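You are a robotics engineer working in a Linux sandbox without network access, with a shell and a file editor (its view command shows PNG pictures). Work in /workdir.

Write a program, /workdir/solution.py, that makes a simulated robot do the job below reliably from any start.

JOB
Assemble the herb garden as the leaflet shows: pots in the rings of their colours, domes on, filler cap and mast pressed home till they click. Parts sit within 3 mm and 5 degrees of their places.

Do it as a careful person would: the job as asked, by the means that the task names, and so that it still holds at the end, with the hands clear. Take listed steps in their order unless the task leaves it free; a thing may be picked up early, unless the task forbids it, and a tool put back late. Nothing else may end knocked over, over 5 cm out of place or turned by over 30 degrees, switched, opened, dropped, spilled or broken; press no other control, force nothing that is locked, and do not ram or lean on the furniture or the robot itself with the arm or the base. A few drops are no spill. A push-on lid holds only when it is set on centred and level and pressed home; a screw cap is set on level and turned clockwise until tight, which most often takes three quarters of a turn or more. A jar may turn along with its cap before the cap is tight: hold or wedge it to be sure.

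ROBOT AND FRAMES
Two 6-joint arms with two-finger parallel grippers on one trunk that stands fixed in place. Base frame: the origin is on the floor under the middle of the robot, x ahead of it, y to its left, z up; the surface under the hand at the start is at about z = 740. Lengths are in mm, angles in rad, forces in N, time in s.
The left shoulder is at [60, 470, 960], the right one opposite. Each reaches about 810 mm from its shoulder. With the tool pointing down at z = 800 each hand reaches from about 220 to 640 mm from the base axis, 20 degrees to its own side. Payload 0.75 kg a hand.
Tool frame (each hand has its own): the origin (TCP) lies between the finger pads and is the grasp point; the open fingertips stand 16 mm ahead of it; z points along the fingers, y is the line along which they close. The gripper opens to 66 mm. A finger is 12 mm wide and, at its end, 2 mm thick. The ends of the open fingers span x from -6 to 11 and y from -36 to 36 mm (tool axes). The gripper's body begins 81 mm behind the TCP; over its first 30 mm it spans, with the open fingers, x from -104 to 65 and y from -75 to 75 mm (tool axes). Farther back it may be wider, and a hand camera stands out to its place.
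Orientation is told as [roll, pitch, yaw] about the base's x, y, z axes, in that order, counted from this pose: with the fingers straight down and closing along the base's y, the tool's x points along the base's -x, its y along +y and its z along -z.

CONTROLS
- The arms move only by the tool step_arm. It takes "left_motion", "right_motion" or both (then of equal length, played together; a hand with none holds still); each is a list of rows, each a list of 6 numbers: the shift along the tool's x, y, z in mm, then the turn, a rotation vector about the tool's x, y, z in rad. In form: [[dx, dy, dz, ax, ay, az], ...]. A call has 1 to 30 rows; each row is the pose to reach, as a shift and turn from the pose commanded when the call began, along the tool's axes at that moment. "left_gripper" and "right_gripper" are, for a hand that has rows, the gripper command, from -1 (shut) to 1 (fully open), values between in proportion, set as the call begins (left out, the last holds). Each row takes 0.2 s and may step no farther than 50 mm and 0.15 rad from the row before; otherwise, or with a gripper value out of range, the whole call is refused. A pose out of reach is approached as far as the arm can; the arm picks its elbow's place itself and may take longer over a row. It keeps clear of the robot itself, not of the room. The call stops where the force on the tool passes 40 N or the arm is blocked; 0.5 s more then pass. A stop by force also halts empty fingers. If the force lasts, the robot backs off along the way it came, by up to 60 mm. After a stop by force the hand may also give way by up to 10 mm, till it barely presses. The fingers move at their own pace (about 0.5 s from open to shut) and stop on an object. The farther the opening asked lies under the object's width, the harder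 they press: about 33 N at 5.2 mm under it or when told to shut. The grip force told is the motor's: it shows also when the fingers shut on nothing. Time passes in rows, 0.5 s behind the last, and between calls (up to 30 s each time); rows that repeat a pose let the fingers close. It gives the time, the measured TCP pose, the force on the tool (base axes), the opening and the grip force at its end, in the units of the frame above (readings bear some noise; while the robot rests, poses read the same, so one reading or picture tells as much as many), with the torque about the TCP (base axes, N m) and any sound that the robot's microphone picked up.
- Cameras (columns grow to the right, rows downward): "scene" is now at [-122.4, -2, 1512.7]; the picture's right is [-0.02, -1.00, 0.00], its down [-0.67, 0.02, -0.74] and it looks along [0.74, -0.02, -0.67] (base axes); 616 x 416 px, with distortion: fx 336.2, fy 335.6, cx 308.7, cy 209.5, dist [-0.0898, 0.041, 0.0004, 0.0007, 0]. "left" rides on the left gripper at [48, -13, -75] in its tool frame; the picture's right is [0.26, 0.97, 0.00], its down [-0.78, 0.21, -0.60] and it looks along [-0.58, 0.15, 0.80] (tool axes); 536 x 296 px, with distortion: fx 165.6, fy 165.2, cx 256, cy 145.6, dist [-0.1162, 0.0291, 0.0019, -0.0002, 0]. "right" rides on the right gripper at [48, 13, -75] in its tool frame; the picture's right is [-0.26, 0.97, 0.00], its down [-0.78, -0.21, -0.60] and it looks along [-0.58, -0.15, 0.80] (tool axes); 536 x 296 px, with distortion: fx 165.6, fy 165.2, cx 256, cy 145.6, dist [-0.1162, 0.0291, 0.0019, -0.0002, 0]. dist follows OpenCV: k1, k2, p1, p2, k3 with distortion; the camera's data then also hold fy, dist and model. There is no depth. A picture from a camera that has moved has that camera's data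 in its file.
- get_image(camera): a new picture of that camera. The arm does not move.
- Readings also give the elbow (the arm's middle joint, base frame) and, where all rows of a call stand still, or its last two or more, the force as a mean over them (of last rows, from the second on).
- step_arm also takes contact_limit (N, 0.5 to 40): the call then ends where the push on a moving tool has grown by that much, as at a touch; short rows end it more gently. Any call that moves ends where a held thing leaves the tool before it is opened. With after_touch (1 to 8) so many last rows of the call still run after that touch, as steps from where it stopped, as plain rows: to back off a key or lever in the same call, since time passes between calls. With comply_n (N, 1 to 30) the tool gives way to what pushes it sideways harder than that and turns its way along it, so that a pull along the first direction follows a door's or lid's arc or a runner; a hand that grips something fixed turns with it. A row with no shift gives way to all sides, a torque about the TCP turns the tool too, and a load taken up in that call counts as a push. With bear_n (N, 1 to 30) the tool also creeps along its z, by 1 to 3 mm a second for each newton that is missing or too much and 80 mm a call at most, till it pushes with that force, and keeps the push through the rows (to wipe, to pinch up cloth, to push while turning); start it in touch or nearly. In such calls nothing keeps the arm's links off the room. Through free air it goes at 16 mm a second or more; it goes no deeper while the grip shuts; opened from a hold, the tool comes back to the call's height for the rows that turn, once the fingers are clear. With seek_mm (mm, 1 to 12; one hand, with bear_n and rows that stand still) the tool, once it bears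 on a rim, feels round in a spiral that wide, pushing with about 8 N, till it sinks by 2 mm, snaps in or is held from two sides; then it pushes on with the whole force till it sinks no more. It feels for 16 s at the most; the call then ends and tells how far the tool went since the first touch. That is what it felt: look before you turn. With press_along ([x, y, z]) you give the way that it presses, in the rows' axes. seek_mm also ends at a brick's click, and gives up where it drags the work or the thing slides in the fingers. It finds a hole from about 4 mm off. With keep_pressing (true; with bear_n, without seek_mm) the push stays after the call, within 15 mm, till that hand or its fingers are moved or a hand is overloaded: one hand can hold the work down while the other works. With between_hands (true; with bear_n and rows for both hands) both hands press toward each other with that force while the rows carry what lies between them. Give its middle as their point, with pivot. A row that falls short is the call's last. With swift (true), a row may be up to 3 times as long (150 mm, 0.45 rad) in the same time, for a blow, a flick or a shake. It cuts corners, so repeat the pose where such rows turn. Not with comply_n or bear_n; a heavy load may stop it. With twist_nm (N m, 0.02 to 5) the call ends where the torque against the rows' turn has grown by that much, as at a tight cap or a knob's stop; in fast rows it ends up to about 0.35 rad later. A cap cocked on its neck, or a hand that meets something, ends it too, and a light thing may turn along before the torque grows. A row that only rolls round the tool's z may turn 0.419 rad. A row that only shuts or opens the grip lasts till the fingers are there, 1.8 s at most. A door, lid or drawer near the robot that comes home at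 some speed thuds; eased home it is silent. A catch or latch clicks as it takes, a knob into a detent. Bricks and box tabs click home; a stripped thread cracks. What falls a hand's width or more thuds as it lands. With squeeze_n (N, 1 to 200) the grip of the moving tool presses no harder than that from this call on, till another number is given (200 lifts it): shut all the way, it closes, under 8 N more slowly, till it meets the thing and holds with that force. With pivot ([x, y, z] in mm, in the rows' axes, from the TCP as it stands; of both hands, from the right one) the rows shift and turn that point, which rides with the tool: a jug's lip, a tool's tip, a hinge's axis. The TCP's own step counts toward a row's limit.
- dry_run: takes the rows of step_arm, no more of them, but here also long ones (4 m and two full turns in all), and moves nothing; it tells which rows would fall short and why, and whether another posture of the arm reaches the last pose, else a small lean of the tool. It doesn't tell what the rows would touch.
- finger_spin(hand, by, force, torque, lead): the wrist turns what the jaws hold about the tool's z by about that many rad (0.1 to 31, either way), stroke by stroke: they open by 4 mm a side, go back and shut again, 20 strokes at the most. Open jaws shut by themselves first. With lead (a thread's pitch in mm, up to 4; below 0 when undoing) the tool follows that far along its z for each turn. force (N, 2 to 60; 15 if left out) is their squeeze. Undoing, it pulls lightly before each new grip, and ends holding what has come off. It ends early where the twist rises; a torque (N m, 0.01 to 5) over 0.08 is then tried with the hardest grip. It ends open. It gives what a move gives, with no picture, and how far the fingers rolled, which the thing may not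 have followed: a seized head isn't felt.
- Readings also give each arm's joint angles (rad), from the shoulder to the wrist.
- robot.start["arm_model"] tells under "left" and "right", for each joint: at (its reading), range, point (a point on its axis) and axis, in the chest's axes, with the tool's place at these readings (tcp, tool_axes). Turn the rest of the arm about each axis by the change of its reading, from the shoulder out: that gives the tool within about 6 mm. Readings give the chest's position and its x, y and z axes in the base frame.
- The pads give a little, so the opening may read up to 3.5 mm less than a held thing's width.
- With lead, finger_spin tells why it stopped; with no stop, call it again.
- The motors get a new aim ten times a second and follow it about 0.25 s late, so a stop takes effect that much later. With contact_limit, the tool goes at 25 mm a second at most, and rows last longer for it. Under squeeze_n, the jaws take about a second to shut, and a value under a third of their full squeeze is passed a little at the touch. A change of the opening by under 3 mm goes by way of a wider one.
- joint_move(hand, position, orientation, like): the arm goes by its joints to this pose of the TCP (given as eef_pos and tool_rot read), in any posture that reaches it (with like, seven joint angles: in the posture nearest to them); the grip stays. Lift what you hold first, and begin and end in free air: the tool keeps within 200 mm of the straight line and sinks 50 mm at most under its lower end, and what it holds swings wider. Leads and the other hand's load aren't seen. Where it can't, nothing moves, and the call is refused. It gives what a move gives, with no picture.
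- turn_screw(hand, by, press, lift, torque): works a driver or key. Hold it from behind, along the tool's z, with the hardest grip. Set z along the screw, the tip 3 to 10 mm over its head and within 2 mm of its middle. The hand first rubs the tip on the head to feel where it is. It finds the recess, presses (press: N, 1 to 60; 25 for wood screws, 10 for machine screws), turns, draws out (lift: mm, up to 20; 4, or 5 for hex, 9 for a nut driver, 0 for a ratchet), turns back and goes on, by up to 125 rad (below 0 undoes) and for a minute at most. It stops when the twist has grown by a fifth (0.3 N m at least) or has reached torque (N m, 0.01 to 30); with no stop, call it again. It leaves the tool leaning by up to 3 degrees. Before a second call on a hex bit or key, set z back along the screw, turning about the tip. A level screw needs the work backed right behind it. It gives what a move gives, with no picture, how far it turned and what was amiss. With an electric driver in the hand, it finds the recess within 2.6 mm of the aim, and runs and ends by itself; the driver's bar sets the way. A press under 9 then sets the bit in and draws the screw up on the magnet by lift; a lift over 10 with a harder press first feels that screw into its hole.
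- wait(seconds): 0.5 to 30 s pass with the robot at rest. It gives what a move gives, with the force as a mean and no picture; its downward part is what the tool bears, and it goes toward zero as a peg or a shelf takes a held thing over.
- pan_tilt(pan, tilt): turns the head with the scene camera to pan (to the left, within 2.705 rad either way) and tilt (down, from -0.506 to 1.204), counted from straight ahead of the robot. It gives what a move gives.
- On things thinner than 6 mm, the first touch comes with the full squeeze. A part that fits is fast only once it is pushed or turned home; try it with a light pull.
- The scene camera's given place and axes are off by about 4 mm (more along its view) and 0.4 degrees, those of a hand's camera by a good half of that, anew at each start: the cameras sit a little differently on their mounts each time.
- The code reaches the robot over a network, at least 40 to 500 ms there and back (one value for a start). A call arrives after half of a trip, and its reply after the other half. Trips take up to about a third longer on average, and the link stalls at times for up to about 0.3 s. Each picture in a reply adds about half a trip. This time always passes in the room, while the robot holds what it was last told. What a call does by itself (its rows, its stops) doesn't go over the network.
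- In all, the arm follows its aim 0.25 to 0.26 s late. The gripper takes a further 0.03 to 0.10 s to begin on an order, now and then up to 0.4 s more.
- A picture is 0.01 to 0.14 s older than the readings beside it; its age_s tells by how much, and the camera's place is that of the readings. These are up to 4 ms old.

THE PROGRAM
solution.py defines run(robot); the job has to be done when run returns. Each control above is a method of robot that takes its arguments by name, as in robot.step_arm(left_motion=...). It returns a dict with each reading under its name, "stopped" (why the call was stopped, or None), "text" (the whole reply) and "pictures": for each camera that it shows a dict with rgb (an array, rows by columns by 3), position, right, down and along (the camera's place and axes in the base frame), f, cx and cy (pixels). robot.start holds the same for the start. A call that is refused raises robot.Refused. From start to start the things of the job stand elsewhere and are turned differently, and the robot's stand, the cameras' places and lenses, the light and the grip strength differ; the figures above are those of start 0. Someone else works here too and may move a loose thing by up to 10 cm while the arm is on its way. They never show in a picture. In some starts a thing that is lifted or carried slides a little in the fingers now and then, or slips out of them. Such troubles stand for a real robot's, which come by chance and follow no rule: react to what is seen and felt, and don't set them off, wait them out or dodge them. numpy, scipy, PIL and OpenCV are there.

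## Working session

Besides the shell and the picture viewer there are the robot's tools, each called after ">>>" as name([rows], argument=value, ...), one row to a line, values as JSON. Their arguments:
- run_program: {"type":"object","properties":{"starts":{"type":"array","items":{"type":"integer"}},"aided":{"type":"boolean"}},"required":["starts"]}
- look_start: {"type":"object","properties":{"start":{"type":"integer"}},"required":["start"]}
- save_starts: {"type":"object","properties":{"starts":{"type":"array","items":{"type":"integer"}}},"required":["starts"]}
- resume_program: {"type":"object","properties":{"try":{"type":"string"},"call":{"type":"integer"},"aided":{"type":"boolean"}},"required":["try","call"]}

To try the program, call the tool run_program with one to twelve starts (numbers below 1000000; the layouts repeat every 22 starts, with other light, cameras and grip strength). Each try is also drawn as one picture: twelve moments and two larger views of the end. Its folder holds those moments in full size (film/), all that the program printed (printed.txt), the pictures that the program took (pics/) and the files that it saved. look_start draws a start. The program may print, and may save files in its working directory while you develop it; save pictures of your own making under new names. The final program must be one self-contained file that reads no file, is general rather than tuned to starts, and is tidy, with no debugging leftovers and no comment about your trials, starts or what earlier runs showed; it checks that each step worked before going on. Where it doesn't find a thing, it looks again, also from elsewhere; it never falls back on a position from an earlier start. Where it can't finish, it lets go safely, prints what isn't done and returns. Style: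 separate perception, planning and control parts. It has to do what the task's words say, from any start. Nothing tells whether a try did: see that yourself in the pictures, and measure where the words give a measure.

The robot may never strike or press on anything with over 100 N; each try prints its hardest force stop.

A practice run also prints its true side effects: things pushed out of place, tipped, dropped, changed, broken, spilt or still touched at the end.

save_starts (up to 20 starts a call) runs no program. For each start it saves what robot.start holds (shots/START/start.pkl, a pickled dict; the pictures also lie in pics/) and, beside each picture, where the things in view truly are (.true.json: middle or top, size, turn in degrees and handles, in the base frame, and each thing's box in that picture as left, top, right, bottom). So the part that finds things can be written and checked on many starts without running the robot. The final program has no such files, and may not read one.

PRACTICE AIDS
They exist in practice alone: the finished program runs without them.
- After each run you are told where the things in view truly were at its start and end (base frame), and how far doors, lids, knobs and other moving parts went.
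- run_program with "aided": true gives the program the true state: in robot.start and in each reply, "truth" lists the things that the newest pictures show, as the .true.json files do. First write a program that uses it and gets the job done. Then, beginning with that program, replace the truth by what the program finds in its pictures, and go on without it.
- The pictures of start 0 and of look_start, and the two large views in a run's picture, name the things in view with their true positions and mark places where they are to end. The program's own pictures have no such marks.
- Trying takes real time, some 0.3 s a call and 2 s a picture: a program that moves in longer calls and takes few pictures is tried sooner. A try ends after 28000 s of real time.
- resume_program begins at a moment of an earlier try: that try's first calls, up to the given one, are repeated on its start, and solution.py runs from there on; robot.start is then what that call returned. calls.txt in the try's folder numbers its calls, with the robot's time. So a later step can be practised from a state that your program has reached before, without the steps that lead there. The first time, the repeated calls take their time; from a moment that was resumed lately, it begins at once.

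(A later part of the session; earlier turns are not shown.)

```bash
cd /workdir; head -40 runs/012_start10/printed.txt | cut -c1-260; echo; head -40 runs/012_start13/printed.txt | cut -c1-200
```

```text
cal [array([ 0.01, -0.45,  0.32,  1.81, -1.41,  1.13]), array([ 0.1 , -0.41,  0.42, -1.21,  0.46,  0.45])] trough 0.78/341 | trough 0.87/313 | trough 0.75/296 | trough 0.88/374 | trough 0.83/321 | trough 0.91/392 | trough 0.74/299 | trough 0.77/254 | trough 0.
== float 57.1 110.3
  v14 close_in float [ 1.41  0.82 -0.49  0.05 -0.28  0.01] lean 30 float 0.88/128 | float 0.91/131 | float 0.92/133
  v15 took float opening 8.5 tilt 0.8 float 0.98/122
  v16 off [-2.9   2.79 46.37] rot [-0.11  0.02 -0.13] F [-6.2, -3.3, 1.0] float 0.90/112 | trough 0.78/192
  v17 off [ 0.02  1.66 31.62] rot [-0.02  0.43  0.01] F [0.4, 0.9, 2.1] float 0.77/96 | trough 0.70/147
  v18 off [ 1.81  2.75 26.2 ] rot [-0.32  0.48  0.35] F [0.9, 1.2, 2.2] float 0.82/103 | trough 0.69/147
  v19 off [-0.27 -0.45 17.64] rot [ 0.1   0.52 -0.45] F [4.7, 2.7, -1.6] float 0.74/93 | trough 0.69/141
  v20 off [-1.48  2.24  5.7 ] rot [ 0.97 -1.54  0.02] F [-0.8, -0.9, 8.6] float 0.62/79 | trough 0.66/134
  wiggled
  v21 off [-3.01  3.95  5.34] rot [ 1.26 -1.43 -0.29] F [5.8, 3.1, 4.5] float 0.68/87 | trough 0.66/128
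trough 0.78/170 | float 0.54/55
{'herb trough': ([0.0, 18.5, 36.0], 0.0, 0), 'float gauge': ([103.3, 31.6, 51.0], 10.0, 0)}
== drag 57.1 160.6
  v27 close_in trough [-0.81 -0.37  0.38  0.04  0.04  0.  ] lean 25 trough 0.89/189 | trough 0.65/95 | trough 0.62/76
  v30 close_in trough [-0.37 -0.31 -0.21  0.22  0.13 -0.21] lean 15 trough 0.91/163 | trough 0.92/141 | trough 0.88/127
[399.05 -17.2 ] -90.00905695679495
trough 0.93/170
{'herb trough': ([-0.0, 18.5, 36.0], 0.0, 0), 'float gauge': ([103.0, 31.5, 51.0], 10.0, 0)}
== deck 207.7 212.7
  v37 close_in deck [-1.37 -0.54 -0.23 -0.06  0.11 -0.27] lean 15 deck 0.92/297 | deck 0.91/243 | deck 0.91/220 | deck 0.92/223
  v38 took deck opening 11.4 tilt 0.3 deck 0.89/148
  v39 off [-1.43 -2.42 45.95] rot [0.51 0.82 0.26] F [-3.5, 4.3, -1.5] deck 0.90/152 | trough 0.00/0
  v40 off [-2.22 -1.05 28.59] rot [ 0.18  0.52 -0.05] F [0.4, -0.9, -0.3] deck 0.77/132 | trough 1.00/31
  v41 off [-0.77 -1.71 23.4 ] rot [-0.04  0.02  0.03] F [1.0, -1.2, 0.1] deck 0.80/139 | trough 1.00/32
  v42 off [ 0.81  0.1  23.11] rot [-0.06  0.12 -0.06] F [-1.5, 2.0, -0.2] deck 0.79/138 | trough 1.00/32
  v43 off [2.31 3.2  7.12] rot [-0.56 -1.32  0.12] F [-0.3, 1.9, 7.9] deck 0.84/141 | trough 0.99/62
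  wiggled
  v44 off [ 4.08 -0.54  1.71] rot [-1.92 -0.24 -0.12] F [4.6, -5.1, 0.1] deck 0.76/131 | trough 0.89/64
trough 0.68/104 | deck 0.71/188
{'herb trough': ([-0.0, 18.5, 36.0], 0.0, 0), 'float gauge': ([105.0, 30.5, 51.0], 10.0, 2), 'pot deck': ([3.0, -0.5, 82.0], 62.0, 2)}
== cap 265.8 212.7
  v51 close_in cap [ 1.25 -0.21  0.14 -0.12 -0.33 -0.33] lean 5 cap 0.91/88 | cap 0.83/80 | cap 0.90/86 | cap 0.92/88
  v52 took cap opening 33.9 tilt 0.3 cap 0.96/67
  v53 off [-2.26  1.04 42.92] rot [ 0.53  1.93 -0.48] F [-2.9, -4.1, -0.4] cap 0.88/61 | trough 0.73/194 | deck 0.13/9
  v54 off [ 2.12 -1.47 19.75] rot [ 0.03 -1.5   0.19] F [1.3, 0.4, 1.5] cap 0.86/59 | trough 0.70/155 | deck 0.51/31
  v55 off [ 1.28 -0.43 15.18] rot [ 0.25 -0.18 -0.25] F [-4.2, -3.5, 0.7] cap 0.84/58 | trough 0.68/141 | deck 0.33/37
  v56 off [ 0.14  0.85 14.16] rot [-0.03 -0.08  0.12] F [-3.2, -4.2, 0.8] cap 0.87/60 | trough 0.72/160 | deck 0.21/27
  v57 off [-1.18  2.   -0.23] rot [-0.26 -0.73  0.26] F [0.7, 0.0, 5.4] cap 0.88/61 | trough 0.92/205 | deck 0.57/49
   [130 step_arm] None ['heard: snap']

cal [array([ 0.41, -0.56,  0.78, -1.53,  0.54,  1.97]), array([ 0.75,  0.15, -0.42, -0.67,  0.42, -2.15])] trough 0.81/357 | trough 0.88/341 | trough 0.75/285 | trough 0.86/314 | trough 0.90/361 | tro
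== float 52.9 98.0
  v14 close_in float [-1.4  -0.17 -1.13  0.05  0.29  0.2 ] lean 19 float 0.93/135 | float 0.94/136 | float 0.91/131
  v15 took float opening 8.4 tilt 0.7 float 0.98/118
  v16 off [ 1.07  3.76 47.39] rot [-0.3   0.05 -0.36] F [-3.7, -2.8, 1.0] float 0.76/93 | trough 0.92/201
  v17 off [-0.25  1.81 29.7 ] rot [-0.41 -0.04 -0.11] F [1.7, 0.8, 2.1] float 0.68/82 | trough 0.84/164
  v18 off [-1.13 -0.66 23.68] rot [-0.32  0.06  0.58] F [1.3, 0.9, 2.5] float 0.64/77 | trough 0.92/167
  v19 off [ 2.1   2.48 20.39] rot [ 0.12 -0.14 -0.46] F [3.3, 2.1, -1.8] float 0.57/69 | trough 0.90/169
  v20 off [ 0.61  0.23 21.88] rot [-0.35  0.31 -0.04] F [-3.9, -3.0, -0.2] float 0.58/70 | trough 0.91/169
  v21 off [-4.25  0.81  3.95] rot [ 1.56 -0.21 -0.18] F [-2.0, -0.4, 12.2] float 0.49/62 | trough 0.86/156
  wiggled
  v22 off [-5.45  1.01  2.83] rot [ 0.82 -0.65  0.09] F [3.0, 3.0, 4.4] float 0.45/57 | trough 0.90/157
trough 0.87/215 | float 0.58/58
{'herb trough': ([0.0, 18.5, 36.0], 0.0, 0), 'float gauge': ([103.6, 31.0, 51.0], 10.0, 0)}
== drag 52.9 142.7
  v28 close_in trough [-0.67 -1.74 -0.03 -0.1  -0.22 -0.16] lean 16 trough 0.95/202 | trough 0.76/157 | trough 0.63/117
  v32 close_in trough [-0.73  0.23  0.53 -0.13 -0.2   0.03] lean 15 trough 0.91/159 | trough 0.93/107 | trough 0.87/89 | trough 0.89/92
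[396.37 -11.78] -91.98759599847311
trough 0.94/129
{'herb trough': ([0.0, 18.5, 36.0], 0.0, 0), 'float gauge': ([103.7, 30.1, 51.0], 10.0, 0)}
== deck 184.1 189.1
  v39 close_in deck [-0.14  0.33  0.4  -0.1   0.05 -0.07] lean 15 deck 0.93/291 | deck 0.91/247 | deck 0.90/220 | deck 0.91/220
  v40 took deck opening 11.5 tilt 0.8 deck 0.84/145
  v41 off [ 1.88  3.18 48.84] rot [0.49 0.42 0.23] F [-3.3, 6.4, -2.0] deck 0.78/138 | trough 1.00/25
  v42 off [ 1.7  -5.08 33.74] rot [ 0.08  0.18 -0.28] F [0.8, -1.4, -0.7] deck 0.74/131 | trough 0.00/0
  v43 off [ 1.8  -2.93 28.75] rot [-0.54 -0.49 -0.18] F [0.5, -0.1, 1.7] deck 0.81/142 | trough 0.88/28
  v44 off [ 1.59 -2.26 24.96] rot [-3.   -0.62 -0.57] F [-3.9, 4.2, 0.1] deck 0.83/143 | trough 1.00/33
  v45 off [ 5.99  6.71 22.62] rot [-3.    0.67 -0.03] F [-2.5, 2.8, -0.3] deck 0.83/146 | trough 1.00/54
  v46 off [5.89 4.18 4.33] rot [ 0.27 -2.16 -1.34] F [2.1, -2.5, 4.9] deck 0.34/59 | trough 0.61/43
  wiggled
  v47 off [4.62 5.35 1.11] rot [ 2.05 -3.64 -0.91] F [9.9, -12.0, -2.7] deck 0.38/62 | trough 0.62/52
trough 0.48/46 | deck 0.26/58
{'herb trough': ([0.0, 18.5, 36.0], 0.0, 0), 'float gauge': ([104.7, 30.2, 51.0], 10.0, 0), 'pot deck': ([1.8, -4.5, 85.0], 10.0, 34)}
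== cap 239.0 189.1
  v53 close_in cap [-1.24 -0.18  0.25 -0.18  0.11 -0.06] lean 5 cap 0.92/88 | cap 0.87/84 | cap 0.90/87
  v54 took cap opening 35.0 tilt 0.2 cap 0.96/66
  v55 off [ 2.33  2.03 40.5 ] rot [-0.46  0.54 -0.31] F [-3.3, -4.6, -0.7] cap 0.90/62 | trough 0.66/166 | deck 0.04/4
  v56 off [ 0.25  2.19 28.11] rot [ 0.11  0.28 -0.19] F [1.3, 0.2, 4.9] cap 0.84/57 | trough 0.62/151 | deck 0.06/5
  v57 off [ 1.43  3.42 18.77] rot [ 0.   -0.19 -0.26] F [1.3, 0.0, 6.2] cap 0.57/40 | trough 0.63/151 | deck 0.05/5
  v58 off [ 1.16  3.65 17.64] rot [ 0.2   0.03 -0.22] F [1.5, -2.8, 10.8] cap 0.63/45 | trough 0.61/147 | deck 0.05/5
```

```bash
cd /workdir && ls && wc -l src/* dev/*
```

```text
__pycache__
c.png
dev
m.png
mont.py
pics
runs
shots
solution.py
src
start0
   137 src/a_geometry.py
    93 src/b_shape.py
   187 src/c_parts.py
   190 src/d_view.py
    37 src/e_handcam.py
    42 src/e_layout.py
    63 src/f_kinematics.py
   136 src/g_routes.py
    51 src/h_calibration.py
    54 src/i_choices.py
   129 src/m_arm.py
   162 src/p_job.py
    75 dev/base.py
     5 dev/build.sh
    67 dev/cal.pkl
    20 dev/cal1.py
    21 dev/cal2.py
    25 dev/cal3.py
    65 dev/devlib.py
    29 dev/e1.py
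    38 dev/e2.py
    23 dev/e3.py
    25 dev/e4.py
    52 dev/e5.py
    35 dev/e6.py
    20 dev/e7.py
    52 dev/explib.py
    33 dev/finger.py
    33 dev/finger2.py
    22 dev/geo1.py
    26 dev/geo2.py
    52 dev/geo3.py
    34 dev/geo4.py
    35 dev/kinfit.py
    25 dev/lag.py
    13 dev/plan1.py
    11 dev/q1.py
     5 dev/q2.py
    27 dev/q3.py
    16 dev/q4.py
    16 dev/q5.py
     6 dev/q6.py
     5 dev/q7.py
    41 dev/shapefit.py
  2233 total
```

```bash
cd /workdir && cat src/a_geometry.py src/b_shape.py src/c_parts.py
```

```text
"""Assembles the herb garden: float, deck, filler cap, pots, domes, mast, lamp.

The file has five parts: geometry, part models, perception, planning, control.
Lengths are in mm and angles in rad. A pose is a 4 x 4 matrix.
"""
import itertools

import cv2
import numpy as np
from scipy.spatial import ConvexHull
from scipy.spatial.distance import cdist
from scipy.spatial.transform import Rotation

# ======================================================================
# Geometry
# ======================================================================

TABLE_Z = 740.0
X, Y, Z = np.eye(3)
DEG = np.pi / 180
FINGERS_DOWN = np.diag([-1.0, 1, -1])


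def norm(v):
    return float(np.linalg.norm(v))


def unit(v):
    v = np.asarray(v, float)
    return v / np.maximum(np.linalg.norm(v, axis=-1, keepdims=True), 1e-12)


def wrap(angle, period=2 * np.pi):
    return (angle + period / 2) % period - period / 2


def rot(vector):
    return cv2.Rodrigues(np.asarray(vector, float))[0]


def rotvec(matrix):
    return Rotation.from_matrix(matrix).as_rotvec()


def pose(position=(0, 0, 0), rotation=None):
    out = np.eye(4)
    out[:3, 3] = position
    if rotation is not None:
        out[:3, :3] = rotation
    return out


def upright(x, y, z=TABLE_Z, yaw=0.0):
    return pose((x, y, z), rot(Z * yaw))


def leaning(position, heading, lean, spin=0.0):
    """A tool pose whose fingers lean from straight down toward the heading."""
    return pose(position, rot(Z * heading) @ rot(-Y * lean) @ rot(Z * spin) @ FINGERS_DOWN)


def inv(T):
    return pose(-T[:3, :3].T @ T[:3, 3], T[:3, :3].T)


def apply(T, points):
    return np.asarray(points, float) @ T[:3, :3].T + T[:3, 3]


def shifted(T, vector):
    return pose(T[:3, 3] + vector, T[:3, :3])


def nudged(T, twist):
    """T shifted by twist[:3] and turned about its origin by twist[3:] (outer axes)."""
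    return pose(T[:3, 3] + twist[:3], rot(twist[3:]) @ T[:3, :3])


def twist_between(A, B):
    return np.r_[B[:3, 3] - A[:3, 3], rotvec(B[:3, :3] @ A[:3, :3].T)]


def yaw_of(T):
    return float(np.arctan2(T[1, 0] - T[0, 1], T[0, 0] + T[1, 1]))


def tilt_of(T):
    return float(np.arccos(np.clip(T[2, 2], -1, 1)))


def levelled(T, z=None):
    return upright(T[0, 3], T[1, 3], T[2, 3] if z is None else z, yaw_of(T))


def slack_of(shift, lift, tilt, yaw):
    """The root covariance of a pose from spreads in mm and degrees."""
    return np.diag([shift, shift, lift, tilt * DEG, tilt * DEG, yaw * DEG])


def turn_between(a, b):
    """The smallest rotation that takes direction a to direction b."""
    axis = np.cross(a, b)
    return rot(unit(axis) * np.arctan2(norm(axis), a @ b))


class Solid:
    """A convex body, given by points on it."""

    def __init__(self, points):
        self.points = np.asarray(points, float)
        self.low, self.high = self.points.min(0), self.points.max(0)
        planes = ConvexHull(self.points).equations
        self.planes = planes[np.unique(planes.round(4), axis=0, return_index=True)[1]]

    def distance(self, points):
        """A lower bound of each point's distance; below zero inside."""
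        return (points @ self.planes[:, :3].T + self.planes[:, 3]).max(-1)

    def hides(self, points, eye, grow):
        start = self.planes[:, :3] @ eye + self.planes[:, 3] - grow
        rate = (points - eye) @ self.planes[:, :3].T
        rate = np.where(np.abs(rate) < 1e-9, 1e-9, rate)
        crossing = -start / rate
        enter = np.where(rate < 0, crossing, 0.0).max(1).clip(0)
        leave = np.where(rate > 0, crossing, 1.0).min(1).clip(None, 1)
        return enter < leave


def box(xs, ys, zs):
    return Solid(list(itertools.product(xs, ys, zs)))


def lathe(profile, centre=(0, 0)):
    """The convex body of revolution through the (radius, height) pairs."""
    turns = np.arange(16) * np.pi / 8
    return Solid([(centre[0] + r * np.cos(a), centre[1] + r * np.sin(a), z)
                  for r, z in profile for a in turns])


# ======================================================================
# Part models
# ======================================================================

# Weights on log(red, green, blue): the value drops when one leaves a face of that colour.
TINT = {
    "bright": (1.0, 1.0, 1.0),
    "dark": (-0.7, -0.7, -0.7),
    "pale": (5.0, -4.0, 0.0),
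    "green": (-2.0, 2.5, -1.2),
    "yellow": (1.0, 0.7, -1.7),
    "purple": (1.0, -2.4, 1.2),
    "blue": (-1.5, 0.0, 1.5),
    "orange": (2.0, -0.8, -1.2),
    "any": (0.0, 0.0, 0.0),
}


class Shape:
    """The edges that a camera can see on a part, and the solids that make it up.

    The part's origin is the middle of its foot, with z up.
    """

    def __init__(self, spacing):
        self.spacing = spacing
        self.edges = []
        self.flanks = []
        self.solids = []

    def _add(self, points, tangents, outward, tint, weight):
        points, tangents, outward, tint = np.broadcast_arrays(
            points, tangents, outward, np.array(TINT[tint]))
        return np.c_[points, tangents, outward, tint, np.full(len(points), weight)]

    def _segment(self, a, b, outward, tint, weight):
        a, b = np.array(a, float), np.array(b, float)
        count = max(3, int(norm(b - a) / self.spacing))
        points = a + (b - a) * (np.arange(count)[:, None] + 0.5) / count
        return self._add(points, unit(b - a), outward, tint, weight)

    def line(self, a, b, outward, tint, weight=1.0):
        """The border of a face with that tint; outward points away from the face."""
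        self.edges.append(self._segment(a, b, outward, tint, weight))

    def rectangle(self, xs, ys, z, tint, side=1, corner=1.0, weight=1.0):
        """A level rectangle with the tinted face inside (side 1) or outside (side -1)."""
        for x, y, sign in zip(xs, ys, (-side, side)):
            self.line((x, ys[0] + corner, z), (x, ys[1] - corner, z), sign * X, tint, weight)
            self.line((xs[0] + corner, y, z), (xs[1] - corner, y, z), sign * Y, tint, weight)

    def circle(self, radius, z, tint, side=1, centre=(0, 0), weight=1.0):
        count = max(16, int(2 * np.pi * radius / self.spacing))
        turns = np.arange(count) * 2 * np.pi / count
        radial = np.c_[np.cos(turns), np.sin(turns), 0 * turns]
        self.edges.append(self._add(radial * radius + (*centre, z), np.cross(Z, radial),
                                    side * radial, tint, weight))

    def flank(self, low, high, tint, centre=(0, 0), weight=1.0):
        """The two outlines of a cone between two (radius, height) pairs."""
        self.flanks.append((low, high, tint, np.array([*centre, 0.0]), weight))

    def seen_from(self, eye):
        """Rows of point, tangent, outward direction, tint and weight, and which are in sight."""
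        rows = list(self.edges)
        for (r0, z0), (r1, z1), tint, centre, weight in self.flanks:
            off = eye - centre
            radius_at_eye = r0 + (r1 - r0) * (off[2] - z0) / (z1 - z0)
            spread = np.arccos(np.clip(radius_at_eye / max(norm(off[:2]), 1e-6), -1, 1))
            for sign in (-1, 1):
                angle = np.arctan2(off[1], off[0]) + sign * spread
                radial = np.array([np.cos(angle), np.sin(angle), 0])
                rows.append(self._segment(centre + radial * r0 + Z * z0, centre + radial * r1 + Z * z1,
                                          radial, tint, weight * (0.05 < spread < np.pi - 0.05)))
        rows = np.vstack(rows)
        return rows, ~self.hides(rows[:, :3], eye, -0.4) & (rows[:, 12] > 0)

    def hull_points(self):
        """Points on the solids, close enough together to test for contact."""
        points = [solid.points for solid in self.solids]
        for solid in self.solids:
            points += [np.linspace(a, b, int(norm(b - a) / 15) + 2)
                       for a, b in itertools.combinations(solid.points, 2)
                       if len(solid.points) == 8 and np.count_nonzero(a - b) == 1]
        return np.unique(np.vstack(points), axis=0)

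    def hides(self, points, eye, grow):
        hidden = np.zeros(len(points), bool)
        for solid in self.solids:
            hidden |= solid.hides(points, eye, grow)
        return hidden


# A finger as convex pieces in the tool frame, with y counted outward from its pad.
FINGER = [
    Solid([(x, y, 15.6) for x in (-1.2, 8.4) for y in (0, 3.2)]
          + [(x, y, z) for x, z in ((-25, -52), (20, -40)) for y in (5.5, 26.5)]),
    Solid([(16 + 10.5 * np.cos(a), y, -50 + 10.5 * np.sin(a))
           for a in np.arange(12) * np.pi / 6 for y in (6.5, 26.6)]),
    box((-18.5, 19), (7, 26.5), (-85, -45)),
]


def finger_outline(opening):
    """The straight stretches of both fingers' outlines, as a hand's camera sees them."""
    shape = Shape(2.0)
    stretches = [((-1.24, -0.27, 15), (-23.81, 5.95, -48), (-1, -0.5, 0)),
                 ((-0.24, -0.27, 15.71), (7.7, -0.27, 15.71), (0, -1, 0)),
                 ((8.7, 3.04, 15), (16.29, 18.1, -22), (1, 0, 0.3)),
                 ((-18.14, 7.3, -59), (-18.14, 7.3, -66), (-1, -0.5, 0)),
                 ((25.52, 14, -44), (25.52, 25, -44), (1, 0, 1))]
    for mirror in ((1, 1, 1), (1, -1, 1)):
        for a, b, outward in stretches:
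            shape.line((a + Y * opening / 2) * mirror, (b + Y * opening / 2) * mirror,
                       np.multiply(outward, mirror), "dark")
    return shape


RIM_Z = 72.0
GAUGE_XY = (104.0, 30.0)
SOCKET_XY = (0.0, 88.0)
NECK_XY = (104.0, -28.0)
RING_XY = {"green": (-92.0, 14.0), "yellow": (-26.0, 14.0), "purple": (40.0, 14.0)}
DECK_TOP = 6.0
HANDLE_XY = (-26.0, -40.0)


def trough_shape():
    shape = Shape(4.0)
    shape.rectangle((-140, 140), (-70, 70), RIM_Z, "any", corner=10)
    shape.rectangle((-133, 133), (-63, 63), RIM_Z, "bright", side=-1, corner=3)
    shape.rectangle((-140, 140), (-70, 70), 0, "pale", corner=10, weight=0.5)
    shape.line((-19, 107, RIM_Z), (19, 107, RIM_Z), Y, "any")
    shape.rectangle((-8.5, 8.5), (79.5, 96.5), RIM_Z, "bright", side=-1, weight=2)
    shape.circle(16, 22, "bright", side=-1, centre=GAUGE_XY, weight=0.5)
    shape.circle(19, 22, "bright", centre=GAUGE_XY, weight=0.5)
    for side in (1, -1):
        shape.line((19 * side, 72, RIM_Z), (19 * side, 107, RIM_Z), side * X, "any")
        shape.solids += [box((140 * side, 133 * side), (-70, 70), (0, RIM_Z)),
                         box((-140, 140), (70 * side, 63 * side), (0, RIM_Z))]
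    shape.solids += [box((-139, 139), (-69, 69), (-1, 3)), box((-19, 19), (70, 107), (0, RIM_Z))]
    return shape


def deck_shape():
    shape = Shape(4.0)
    shape.rectangle((-132, 132), (-62, 62), DECK_TOP, "pale")
    for colour, centre in RING_XY.items():
        shape.circle(32, DECK_TOP, colour, centre=centre)
        shape.circle(25.2, DECK_TOP, colour, side=-1, centre=centre, weight=0.5)
    shape.circle(7, DECK_TOP, "bright", side=-1, centre=GAUGE_XY)
    shape.circle(9, DECK_TOP + 12, "bright", side=-1, centre=NECK_XY)
    x, y = HANDLE_XY
    shape.solids += [box((x - 30, x + 30), (y - 6, y + 6), (DECK_TOP, 30)),
                     box((-132, 132), (-62, 62), (0, DECK_TOP - 0.1))]
    return shape


def pot_shape(colour):
    shape = Shape(2.5)
    shape.circle(27.5, 52, "any")
    shape.circle(24.7, 52, "dark")
    shape.circle(19.7, 0, colour)
    shape.flank((27.5, 40), (27.5, 52), colour)
    shape.flank((19.7, 0), (23, 40), colour)
    shape.solids += [lathe([(27.5, 40), (27.5, 52)]), lathe([(19.7, 0), (23, 40)]),
                     lathe([(8, 52), (17, 62), (17, 72), (8, 75)])]
    return shape


def cap_shape():
    shape = Shape(2.0)
    shape.circle(18, 0, "blue")
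    shape.circle(17.5, 17, "any")
    shape.flank((18, 0), (18, 16), "blue")
    shape.solids += [lathe([(18, 0), (18, 16), (17.5, 17)])]
    return shape


def float_shape():
    shape = Shape(2.0)
    shape.circle(15, 0, "orange")
    shape.circle(15, 18, "any")
    shape.flank((15, 0), (15, 18), "orange")
    shape.flank((5, 18), (5, 66), "any")
    shape.flank((5, 66), (5, 78), "orange")
    shape.solids += [lathe([(15, 0), (15, 18)]), lathe([(5, 0), (5, 82)])]
    return shape


def dome_shape():
    shape = Shape(2.0)
    shape.circle(8.7, 43, "bright")
    shape.circle(24, 8, "any")
    shape.solids += [lathe([(22, 0), (24, 8), (22, 28), (9, 43)])]
    return shape


def mast_shape():
    shape = Shape(4.0)
    for a, b in itertools.product((1, -1), (1, -1)):
        shape.line((a * 8, b * 8, 0), (a * 8, b * 8, 205), (a, b, 0), "any")
        shape.line((a * 6, b * 6, 205), (a * 6, b * 6, 229), (a, b, 0), "dark")
    shape.rectangle((-8, 8), (-8, 8), 205, "any")
    shape.rectangle((-6, 6), (-6, 6), 230, "dark")
    shape.solids += [box((-8, 8), (-8, 8), (0, 205)), box((-6, 6), (-6, 6), (205, 230))]
    return shape


def holder_shape():
    shape = Shape(4.0)
    shape.rectangle((-35, 35), (-35, 35), 40, "any")
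    shape.rectangle((-35, 35), (-35, 35), 0, "pale")
    shape.solids += [box((-35, 35), (-35, 35), (0, 40))]
    return shape


def lamp_shape():
    shape = Shape(3.0)
    for z in (0.7, 15.4):
        shape.rectangle((-109.3, 109.3), (-54.8, -16.6), z, "dark", corner=4)
    for z in (0, 30):
        shape.rectangle((-16, 16), (23.5, 55.5), z, "dark", weight=2)
    for a, b in itertools.product((1, -1), (1, -1)):
        shape.line((a * 16, 39.5 + b * 16, 0), (a * 16, 39.5 + b * 16, 30), (a, b, 0), "dark", weight=2)
    for side, z in itertools.product((1, -1), (0.3, 17.3)):
        shape.line((side * 11.8, -15, z), (side * 11.8, 23, z), side * X, "dark")
    shape.circle(5.9, 16.2, "bright", centre=(87.5, -35.5))
    shape.solids += [box((-109.3, 109.3), (-54.8, -16.6), (0.7, 15.4)), box((-16, 16), (23.5, 55.5), (0, 30)),
                     box((-11.8, 11.8), (-17, 24), (0.3, 17.3))]
    return shape


TROUGH = trough_shape()
DECK = deck_shape()
POTS = {colour: pot_shape(colour) for colour in RING_XY}
CAP = cap_shape()
FLOAT = float_shape()
DOME = dome_shape()
MAST = mast_shape()
HOLDER = holder_shape()
LAMP = lamp_shape()

PINCH = np.array([3.0, 0, 9.0])


def grips_at(point, leans, heading=0.0):
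    """Tool poses that pinch at the point, one for each lean (degrees), the best first."""
    return [leaning(point, heading, lean * DEG) @ pose(-PINCH) for lean in leans]


class Part:
    """How a part is held and where it goes.

    It looks the same after a turn by 1 / folds, sits at `seat` on its base,
    and first meets the base when it is `entry` above that seat.
    """

    def __init__(self, shape, hand, width, grips, folds, base, seat, entry):
        self.shape, self.hand, self.width, self.grips = shape, hand, width, grips
        self.turns = [upright(0, 0, 0, 2 * np.pi * k / folds) for k in range(folds)]
        self.base, self.seat, self.entry = base, pose(seat), entry


ROUND = 24
PARTS = {
    "float": Part(FLOAT, "right", 10, grips_at((0, 0, 70), (20, 30, 10, 40, 50)), ROUND,
                  "trough", (*GAUGE_XY, 4), 18),
    "deck": Part(DECK, "left", 12, grips_at((*HANDLE_XY, 18), (15, 25, 5, 35)), 1, "trough", (0, 0, 66), 20),
    "cap": Part(CAP, "right", 36, grips_at((0, 0, 12), (15, 25, 5, 35, 45)), ROUND, "deck", (*NECK_XY, 6), 12),
    **{colour + " pot": Part(POTS[colour], "right", 55, grips_at((0, 0, 51), (25, 35, 15, 45, 5)), ROUND,
                             "deck", (*xy, -34), 40) for colour, xy in RING_XY.items()},
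    **{colour + " dome": Part(DOME, "right", 45, grips_at((0, 0, 22), (25, 35, 15, 45, 5)), ROUND,
                              colour + " pot", (0, 0, 46), 25) for colour in RING_XY},
    "mast": Part(MAST, "right", 16, grips_at((0, 0, 170), (45, 40, 50)), 4, "trough", (*SOCKET_XY, 30), 42),
    "lamp": Part(LAMP, "left", 24, grips_at((0, 4, 11), (45, 40, 50), np.pi / 2), 1, "mast", (0, -39.5, 205), 25),
}
SHAPES = {"trough": TROUGH, "holder": HOLDER, **{name: part.shape for name, part in PARTS.items()}}
```

```bash
cd /workdir && cat src/d_view.py src/e_handcam.py src/e_layout.py src/f_kinematics.py
```

```text
# ======================================================================
# Perception
# ======================================================================

class View:
    """One picture, the pose of its camera, and what stands in front of the things."""

    def __init__(self, picture, camera=None):
        self.rgb = np.asarray(picture["rgb"], np.float32)
        self.light = (self.rgb / 255) ** 2
        self.camera = self.camera_of(picture) if camera is None else camera
        self.focal = np.array([picture["f"], picture.get("fy", picture["f"])], float)
        self.centre = np.array([picture["cx"], picture["cy"]], float)
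        self.dist = np.array(picture.get("dist", np.zeros(5)), float)
        self.blocked = np.zeros(self.rgb.shape[:2], bool)
        self.screens = []

    @staticmethod
    def camera_of(picture):
        u, _, v = np.linalg.svd(np.column_stack([picture[k] for k in ("right", "down", "along")]))
        return pose(picture["position"], u @ v)

    @property
    def eye(self):
        return self.camera[:3, 3]

    def project(self, points):
        local = (points - self.eye) @ self.camera[:3, :3]
        flat = (local[..., :2] / np.maximum(local[..., 2:], 1e-3)).clip(-4, 4)
        x, y = flat[..., 0], flat[..., 1]
        k1, k2, p1, p2, k3 = self.dist
        r2 = x * x + y * y
        gain = 1 + r2 * (k1 + r2 * (k2 + r2 * k3))
        return self.centre + self.focal * np.stack([x * gain + 2 * p1 * x * y + p2 * (r2 + 2 * x * x),
                                                    y * gain + 2 * p2 * x * y + p1 * (r2 + 2 * y * y)], -1)

    def on_plane(self, pixels, z):
        """Where the rays through the pixels meet the level plane at height z."""
        flat = (np.asarray(pixels, float).reshape(-1, 1, 2) - self.centre) / self.focal
        flat = cv2.undistortPointsIter(flat, np.eye(3), self.dist, None, None, (1, 30, 0))[:, 0]
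        rays = np.c_[flat, np.ones(len(flat))] @ self.camera[:3, :3].T
        return self.eye + rays * (z - self.eye[2]) / np.minimum(rays[:, 2:], -1e-3)

    def is_open(self, pixels):
        column, row = np.moveaxis(np.rint(pixels).astype(int), -1, 0)
        height, width = self.blocked.shape
        inside = (column > 1) & (column < width - 2) & (row > 1) & (row < height - 2)
        return inside & ~self.blocked[row.clip(0, height - 1), column.clip(0, width - 1)]

    def sample(self, image, pixels):
        shape = pixels.shape[:-1]
        grid = pixels.astype(np.float32).reshape(len(pixels), -1, 2)
        values = cv2.remap(image, grid, None, cv2.INTER_LINEAR, borderMode=cv2.BORDER_REPLICATE)
        return values.reshape(*shape, *image.shape[2:])


class Outline:
    """The edge points of a posed shape that a view can show."""

    def __init__(self, view, shape, T):
        self.view, self.T = view, T
        rows, seen = shape.seen_from(apply(inv(T), view.eye))
        points = apply(T, rows[:, :3])
        seen &= view.is_open(view.project(points))
        for screen, where in view.screens:
            back = inv(where)
            seen &= ~screen.hides(apply(back, points), apply(back, view.eye), 1.0)
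        self.index = np.flatnonzero(seen)
        rows, self.points = rows[seen], points[seen]
        self.tint, self.weight = rows[:, 9:12], rows[:, 12]
        self.pixels = view.project(self.points)
        self.flow = np.stack([view.project(self.points + 0.05 * a) - self.pixels for a in (X, Y, Z)], -1) / 0.05
        tangent, outward = (np.einsum("nij,nj->ni", self.flow, rows[:, k:k + 3] @ T[:3, :3].T) for k in (3, 6))
        normal = unit(tangent[:, ::-1] * (1, -1))
        self.normal = normal * np.where((normal * outward).sum(1) < 0, -1, 1)[:, None]

    def __len__(self):
        return len(self.points)

    def jacobian(self):
        """How far each point moves across its edge for a small twist of the pose."""
        push = np.einsum("ni,nij->nj", self.normal, self.flow)
        return np.c_[push, np.cross(self.points - self.T[:3, 3], push)]

    def responses(self, reach):
        """Offsets across the edge, and at each one the edge's likeness and slope."""
        offsets = np.arange(-reach - 2, reach + 2.01, 0.5)
        line = self.pixels[:, None] + offsets[:, None] * self.normal[:, None]
        along = self.normal[:, None, ::-1] * (0.7, -0.7)
        light = sum(self.view.sample(self.view.light, line + k * along) for k in (-1, 0, 1)) / 3
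        log = np.log(255 * np.sqrt(light) + 12)
        step = log[:, :-4] - log[:, 4:]
        drop = np.einsum("nsc,nc->ns", step, self.tint)
        drop = np.where(self.tint.any(1)[:, None], drop, 1.5 * np.linalg.norm(step, axis=2))
        likeness = (drop / (np.abs(drop) + 0.4)).clip(0) * self.view.is_open(line[:, 2:-2])
        slope = np.linalg.norm(light[:, 1:-3] - light[:, 3:-1], axis=2)
        level = np.sqrt(light[:, 2:-2].mean(2)) + 0.03
        return offsets[2:-2], likeness * slope / (slope + 0.05 * level), slope

    def match(self, reach):
        """The offset of the likeliest edge within reach of each point, and how clear it is."""
        offsets, likeness, slope = self.responses(reach)
        before, here, after = slope[:, :-2], slope[:, 1:-1], slope[:, 2:]
        clarity = likeness[:, 1:-1] * ((here >= before) & (here > after))
        best = (clarity * np.exp(-0.5 * (offsets[1:-1] / reach) ** 2)).argmax(1)
        at = np.arange(len(best)), best
        bend = np.minimum(before[at] - 2 * here[at] + after[at], -1e-6)
        return offsets[1:-1][best] + (0.25 * (before[at] - after[at]) / bend).clip(-0.3, 0.3), clarity[at]


class Fit:
    """A pose, its root covariance, and the share and number of edge points that bear it out."""

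    def __init__(self, T, slack, support=0.0, count=0):
        self.T, self.slack, self.support, self.count = T, slack, support, count

    def carrying(self, relative, play):
        """What to expect of a thing that sits on this one, with some play."""
        T = self.T @ relative
        lever = np.eye(6)
        lever[:3, 3:] = np.cross(T[:3, 3] - self.T[:3, 3], np.eye(3))
        slack = lever @ self.slack
        return Fit(T, np.linalg.cholesky(slack @ slack.T + play @ play.T))


def refine(views, shape, start, prior, reaches=(4, 3, 2, 1.5, 1.5)):
    """Fit the shape's edges from the start pose on, held loosely to the prior."""
    T, fit = start, prior
    stiffness = np.linalg.inv(prior.slack @ prior.slack.T)
    for reach in reaches:
        outlines = [o for o in (Outline(view, shape, T) for view in views) if len(o)]
        if sum(map(len, outlines)) < 8:
            return Fit(prior.T, prior.slack)
        offset, clarity = np.hstack([o.match(reach) for o in outlines])
        jacobian = np.vstack([o.jacobian() for o in outlines])
        weight = np.hstack([o.weight for o in outlines])
        pull, step = stiffness @ twist_between(T, prior.T), np.zeros(6)
        for width in np.geomspace(reach * 0.6, max(0.4, reach * 0.25), 4):
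            miss = offset - jacobian @ step
            trust = weight * clarity * (clarity > 0.08) / (1 + (miss / width) ** 2) ** 2 / 0.6 ** 2
            normal = jacobian.T @ (jacobian * trust[:, None]) + stiffness
            step = np.linalg.solve(normal, jacobian.T @ (trust * offset) + pull)
        T = nudged(T, step)
        good = (clarity > 0.15) & (np.abs(offset - jacobian @ step) < 0.9)
        slack = np.linalg.cholesky(np.linalg.inv(0.3 * normal + 0.7 * stiffness))
        fit = Fit(T, slack, float(weight @ good / weight.sum()), int(good.sum()))
    return fit


def likely_starts(views, shape, prior, slack, count=4):
    """The few poses around the prior whose edges the pictures bear out best, by a random search."""
    draws = np.random.default_rng(0).normal(size=(3000, 6)) * np.linspace(0.2, 1.3, 3000)[:, None]
    tables = []
    for outline in (Outline(view, shape, prior) for view in views):
        if len(outline):
            gain = outline.jacobian() @ slack
            reach = int(np.clip(3 * np.linalg.norm(gain, axis=1).max(), 4, 40))
            table = cv2.GaussianBlur(outline.responses(reach)[1].astype(np.float32), (9, 1), 1.6)
            tables.append((gain, table * outline.weight[:, None]))
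    if not tables:
        return [prior]

    def merit(samples):
        total = -0.1 * (samples ** 2).sum(1)
        for gain, table in tables:
            cell = np.rint(2 * samples @ gain.T + table.shape[1] // 2).astype(int).clip(0, table.shape[1] - 1)
            total += table[np.arange(len(table)), cell].sum(1)
        return total

    leaders = draws[np.argsort(-merit(draws))[:12]]
    for scale in (0.5, 0.3, 0.15, 0.08):
        trials = leaders[:, None] + scale * draws[::30]
        leaders = trials[np.arange(12), merit(trials.reshape(-1, 6)).reshape(12, -1).argmax(1)]
    gain, chosen = np.vstack([gain for gain, _ in tables]), []
    for leader in leaders[np.argsort(-merit(leaders))]:
        if all(np.abs(gain @ (leader - other)).mean() > 1.2 for other in chosen):
            chosen.append(leader)
    return [nudged(prior, slack @ leader) for leader in chosen[:count]]


def locate(views, shape, prior):
    """The best fit of the shape near the prior."""
    def merit(fit):
        stray = np.linalg.solve(prior.slack, twist_between(prior.T, fit.T))
        return fit.support - 0.003 * stray @ stray

    starts = [prior.T] + likely_starts(views, shape, prior.T, prior.slack)
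    return max((refine(views, shape, start, prior) for start in starts), key=merit)


class HandCamera:
    """Knows where a hand's camera truly sits on the gripper and which pixels the fingers hide."""

    def __init__(self, picture, tool, opening):
        self.given = inv(tool) @ View.camera_of(picture)
        view = View(picture, self.given)
        fingers = locate([view], finger_outline(opening), Fit(np.eye(4), slack_of(2, 2.4, 0.2, 0.2)))
        self.mount = inv(fingers.T) @ self.given if fingers.support > 0.6 else self.given
        self.size = view.rgb.shape[1::-1]
        pixels = np.stack(np.meshgrid(*(np.arange(0.5, n, 2) for n in self.size)), -1)
        view.camera = pose(rotation=rot(X * np.pi))
        self.rays = apply(self.mount @ view.camera, view.on_plane(pixels, -200))
        self.masks = {}

    def finger_mask(self, opening):
        opening = round(opening)
        if opening not in self.masks:
            hidden = np.zeros(len(self.rays), bool)
            for mirror, piece in itertools.product(((1, 1, 1), (1, -1, 1)), FINGER):
                hidden |= piece.hides(self.rays * mirror - Y * opening / 2,
                                      self.mount[:3, 3] * mirror - Y * opening / 2, 0.3)
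            small = hidden.reshape(-1, self.size[0] // 2).astype(np.uint8)
            self.masks[opening] = cv2.dilate(cv2.resize(small, self.size, interpolation=cv2.INTER_NEAREST),
                                             np.ones((3, 3))) > 0
        return self.masks[opening]

    def read_tool(self, picture):
        """The pose that the arm's readings gave the tool when the picture was taken."""
        return View.camera_of(picture) @ inv(self.given)

    def view(self, picture, tool, opening):
        view = View(picture, tool @ self.mount)
        view.blocked = self.finger_mask(opening)
        view.tool = tool
        return view


class Layout:
    """Where each thing is believed to be, and which parts are fitted."""

    TOOL_SLACK = slack_of(2.0, 2.0, 0.7, 0.7)
    PLAY = slack_of(0.7, 0.3, 0.3, 0.3)

    def __init__(self):
        self.where = {}
        self.fitted = []

    def things(self, *without):
        return [(SHAPES[name], T) for name, T in self.where.items() if name not in without]

    def seat(self, name):
        return self.where[PARTS[name].base] @ PARTS[name].seat

    def put(self, name, T):
        """Note a thing's pose; the fitted parts move with the trough."""
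        if name == "trough":
            for rider in self.fitted:
                self.where[rider] = T @ inv(self.where[name]) @ self.where[rider]
        self.where[name] = T

    def expected(self, view, name, doubt):
        return Fit(view.tool, self.TOOL_SLACK).carrying(inv(view.tool) @ self.where[name],
                                                        slack_of(doubt, 0.1, 0.1, doubt / 3))

    def fit(self, view, name, prior, screens=()):
        view.screens = self.things(name) + list(screens)
        return locate([view], SHAPES[name], prior)

    def sight(self, view, name, doubt=2.0, screens=()):
        """Find a thing in a hand's picture, with the help of what it sits on; doubt is in mm."""
        prior = self.expected(view, name, doubt)
        if name in self.fitted:
            base = PARTS[name].base
            prior = self.sight(view, base, doubt, screens).carrying(
                inv(self.where[base]) @ self.where[name], self.PLAY)
        fit = self.fit(view, name, prior, screens)
        return fit if fit.support > 0.35 and fit.count > 20 else prior


# ======================================================================
# Planning
# ======================================================================

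SHOULDER = {"left": np.array([60.0, 470.0, 960.0]), "right": np.array([60.0, -470.0, 960.0])}
UPPER_ARM = np.array([60.0, 0.0, 300.0])
FOREARM = 300.0
HAND = 200.0
FLANGE = np.array([[0.0, 0, 1], [0, 1, 0], [-1, 0, 0]])
JOINT_LOW = np.array([-3.05, -1.81, 0.035, -3.05, -1.83, -3.05])
JOINT_HIGH = np.array([3.05, 1.22, 3.10, 3.05, 2.19, 3.05])


def chain(side, q):
    """The tool's pose, and each joint's point and axis, at the joint angles q."""
    hand = 1.0 if side == "right" else -1.0
    steps = ((hand * Z, 0.0, 0 * X), (Y, 0.0, UPPER_ARM), (Y, -np.pi / 2, FOREARM * X),
             (hand * X, 0.0, 0 * X), (Y, 0.0, 0 * X), (hand * X, 0.0, HAND * X))
    place, turn, points, axes = SHOULDER[side], np.eye(3), [], []
    for angle, (axis, zero, link) in zip(q, steps):
        points.append(place)
        axes.append(turn @ axis)
        turn = turn @ rot(axis * (angle + zero))
        place = place + turn @ link
    return pose(place, turn @ FLANGE), np.array(points), np.array(axes)


def arm_jacobian(side, q):
    tool, points, axes = chain(side, q)
    return np.vstack([np.cross(axes, tool[:3, 3] - points).T, axes.T])


def joint_angles(side, tool, near):
    """The joint angles nearest to `near` that reach the pose, or None."""
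    hand = 1.0 if side == "right" else -1.0
    wrist = tool[:3, 3] - HAND * tool[:3, 2] - SHOULDER[side]
    upper, span = norm(UPPER_ARM), norm(wrist)
    if not 100 < span < upper + FOREARM:
        return None
    crook = np.arctan2(UPPER_ARM[0], UPPER_ARM[2])
    bend = np.arccos((span ** 2 - upper ** 2 - FOREARM ** 2) / (2 * upper * FOREARM))
    lean = np.arctan2(norm(wrist[:2]), wrist[2]) - np.arctan2(FOREARM * np.sin(bend), upper + FOREARM * np.cos(bend))
    heading = np.arctan2(wrist[1], wrist[0])
    m = (rot(Z * heading) @ rot(Y * (lean + bend - np.pi / 2))).T @ tool[:3, :3] @ FLANGE.T
    options = [np.array([hand * heading, lean - crook, bend + crook,
                         hand * np.arctan2(flip * m[1, 0], -flip * m[2, 0]),
                         flip * np.arccos(np.clip(m[0, 0], -1, 1)),
                         hand * np.arctan2(flip * m[0, 1], flip * m[0, 2])]) for flip in (1, -1)]
    q = min(options, key=lambda option: norm(option - near))
    return q if (q > JOINT_LOW).all() and (q < JOINT_HIGH).all() else None


def gravity_torque(side, q, load=0.0):
    """Roughly what each joint bears (N m) of the arm's weight and of a load (N) at the tool."""
    tool, points, axes = chain(side, q)
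    weights = ((2, (points[1] + points[2]) / 2, 8.0), (3, (points[2] + points[3]) / 2, 8.0),
               (6, apply(tool, (-15, 0, -115)), 7.0), (6, tool[:3, 3], load))
    torque = np.zeros(6)
    for carriers, place, newtons in weights:
        torque[:carriers] += (np.cross(place - points, -Z * newtons) * axes).sum(1)[:carriers] / 1000
    return torque
```

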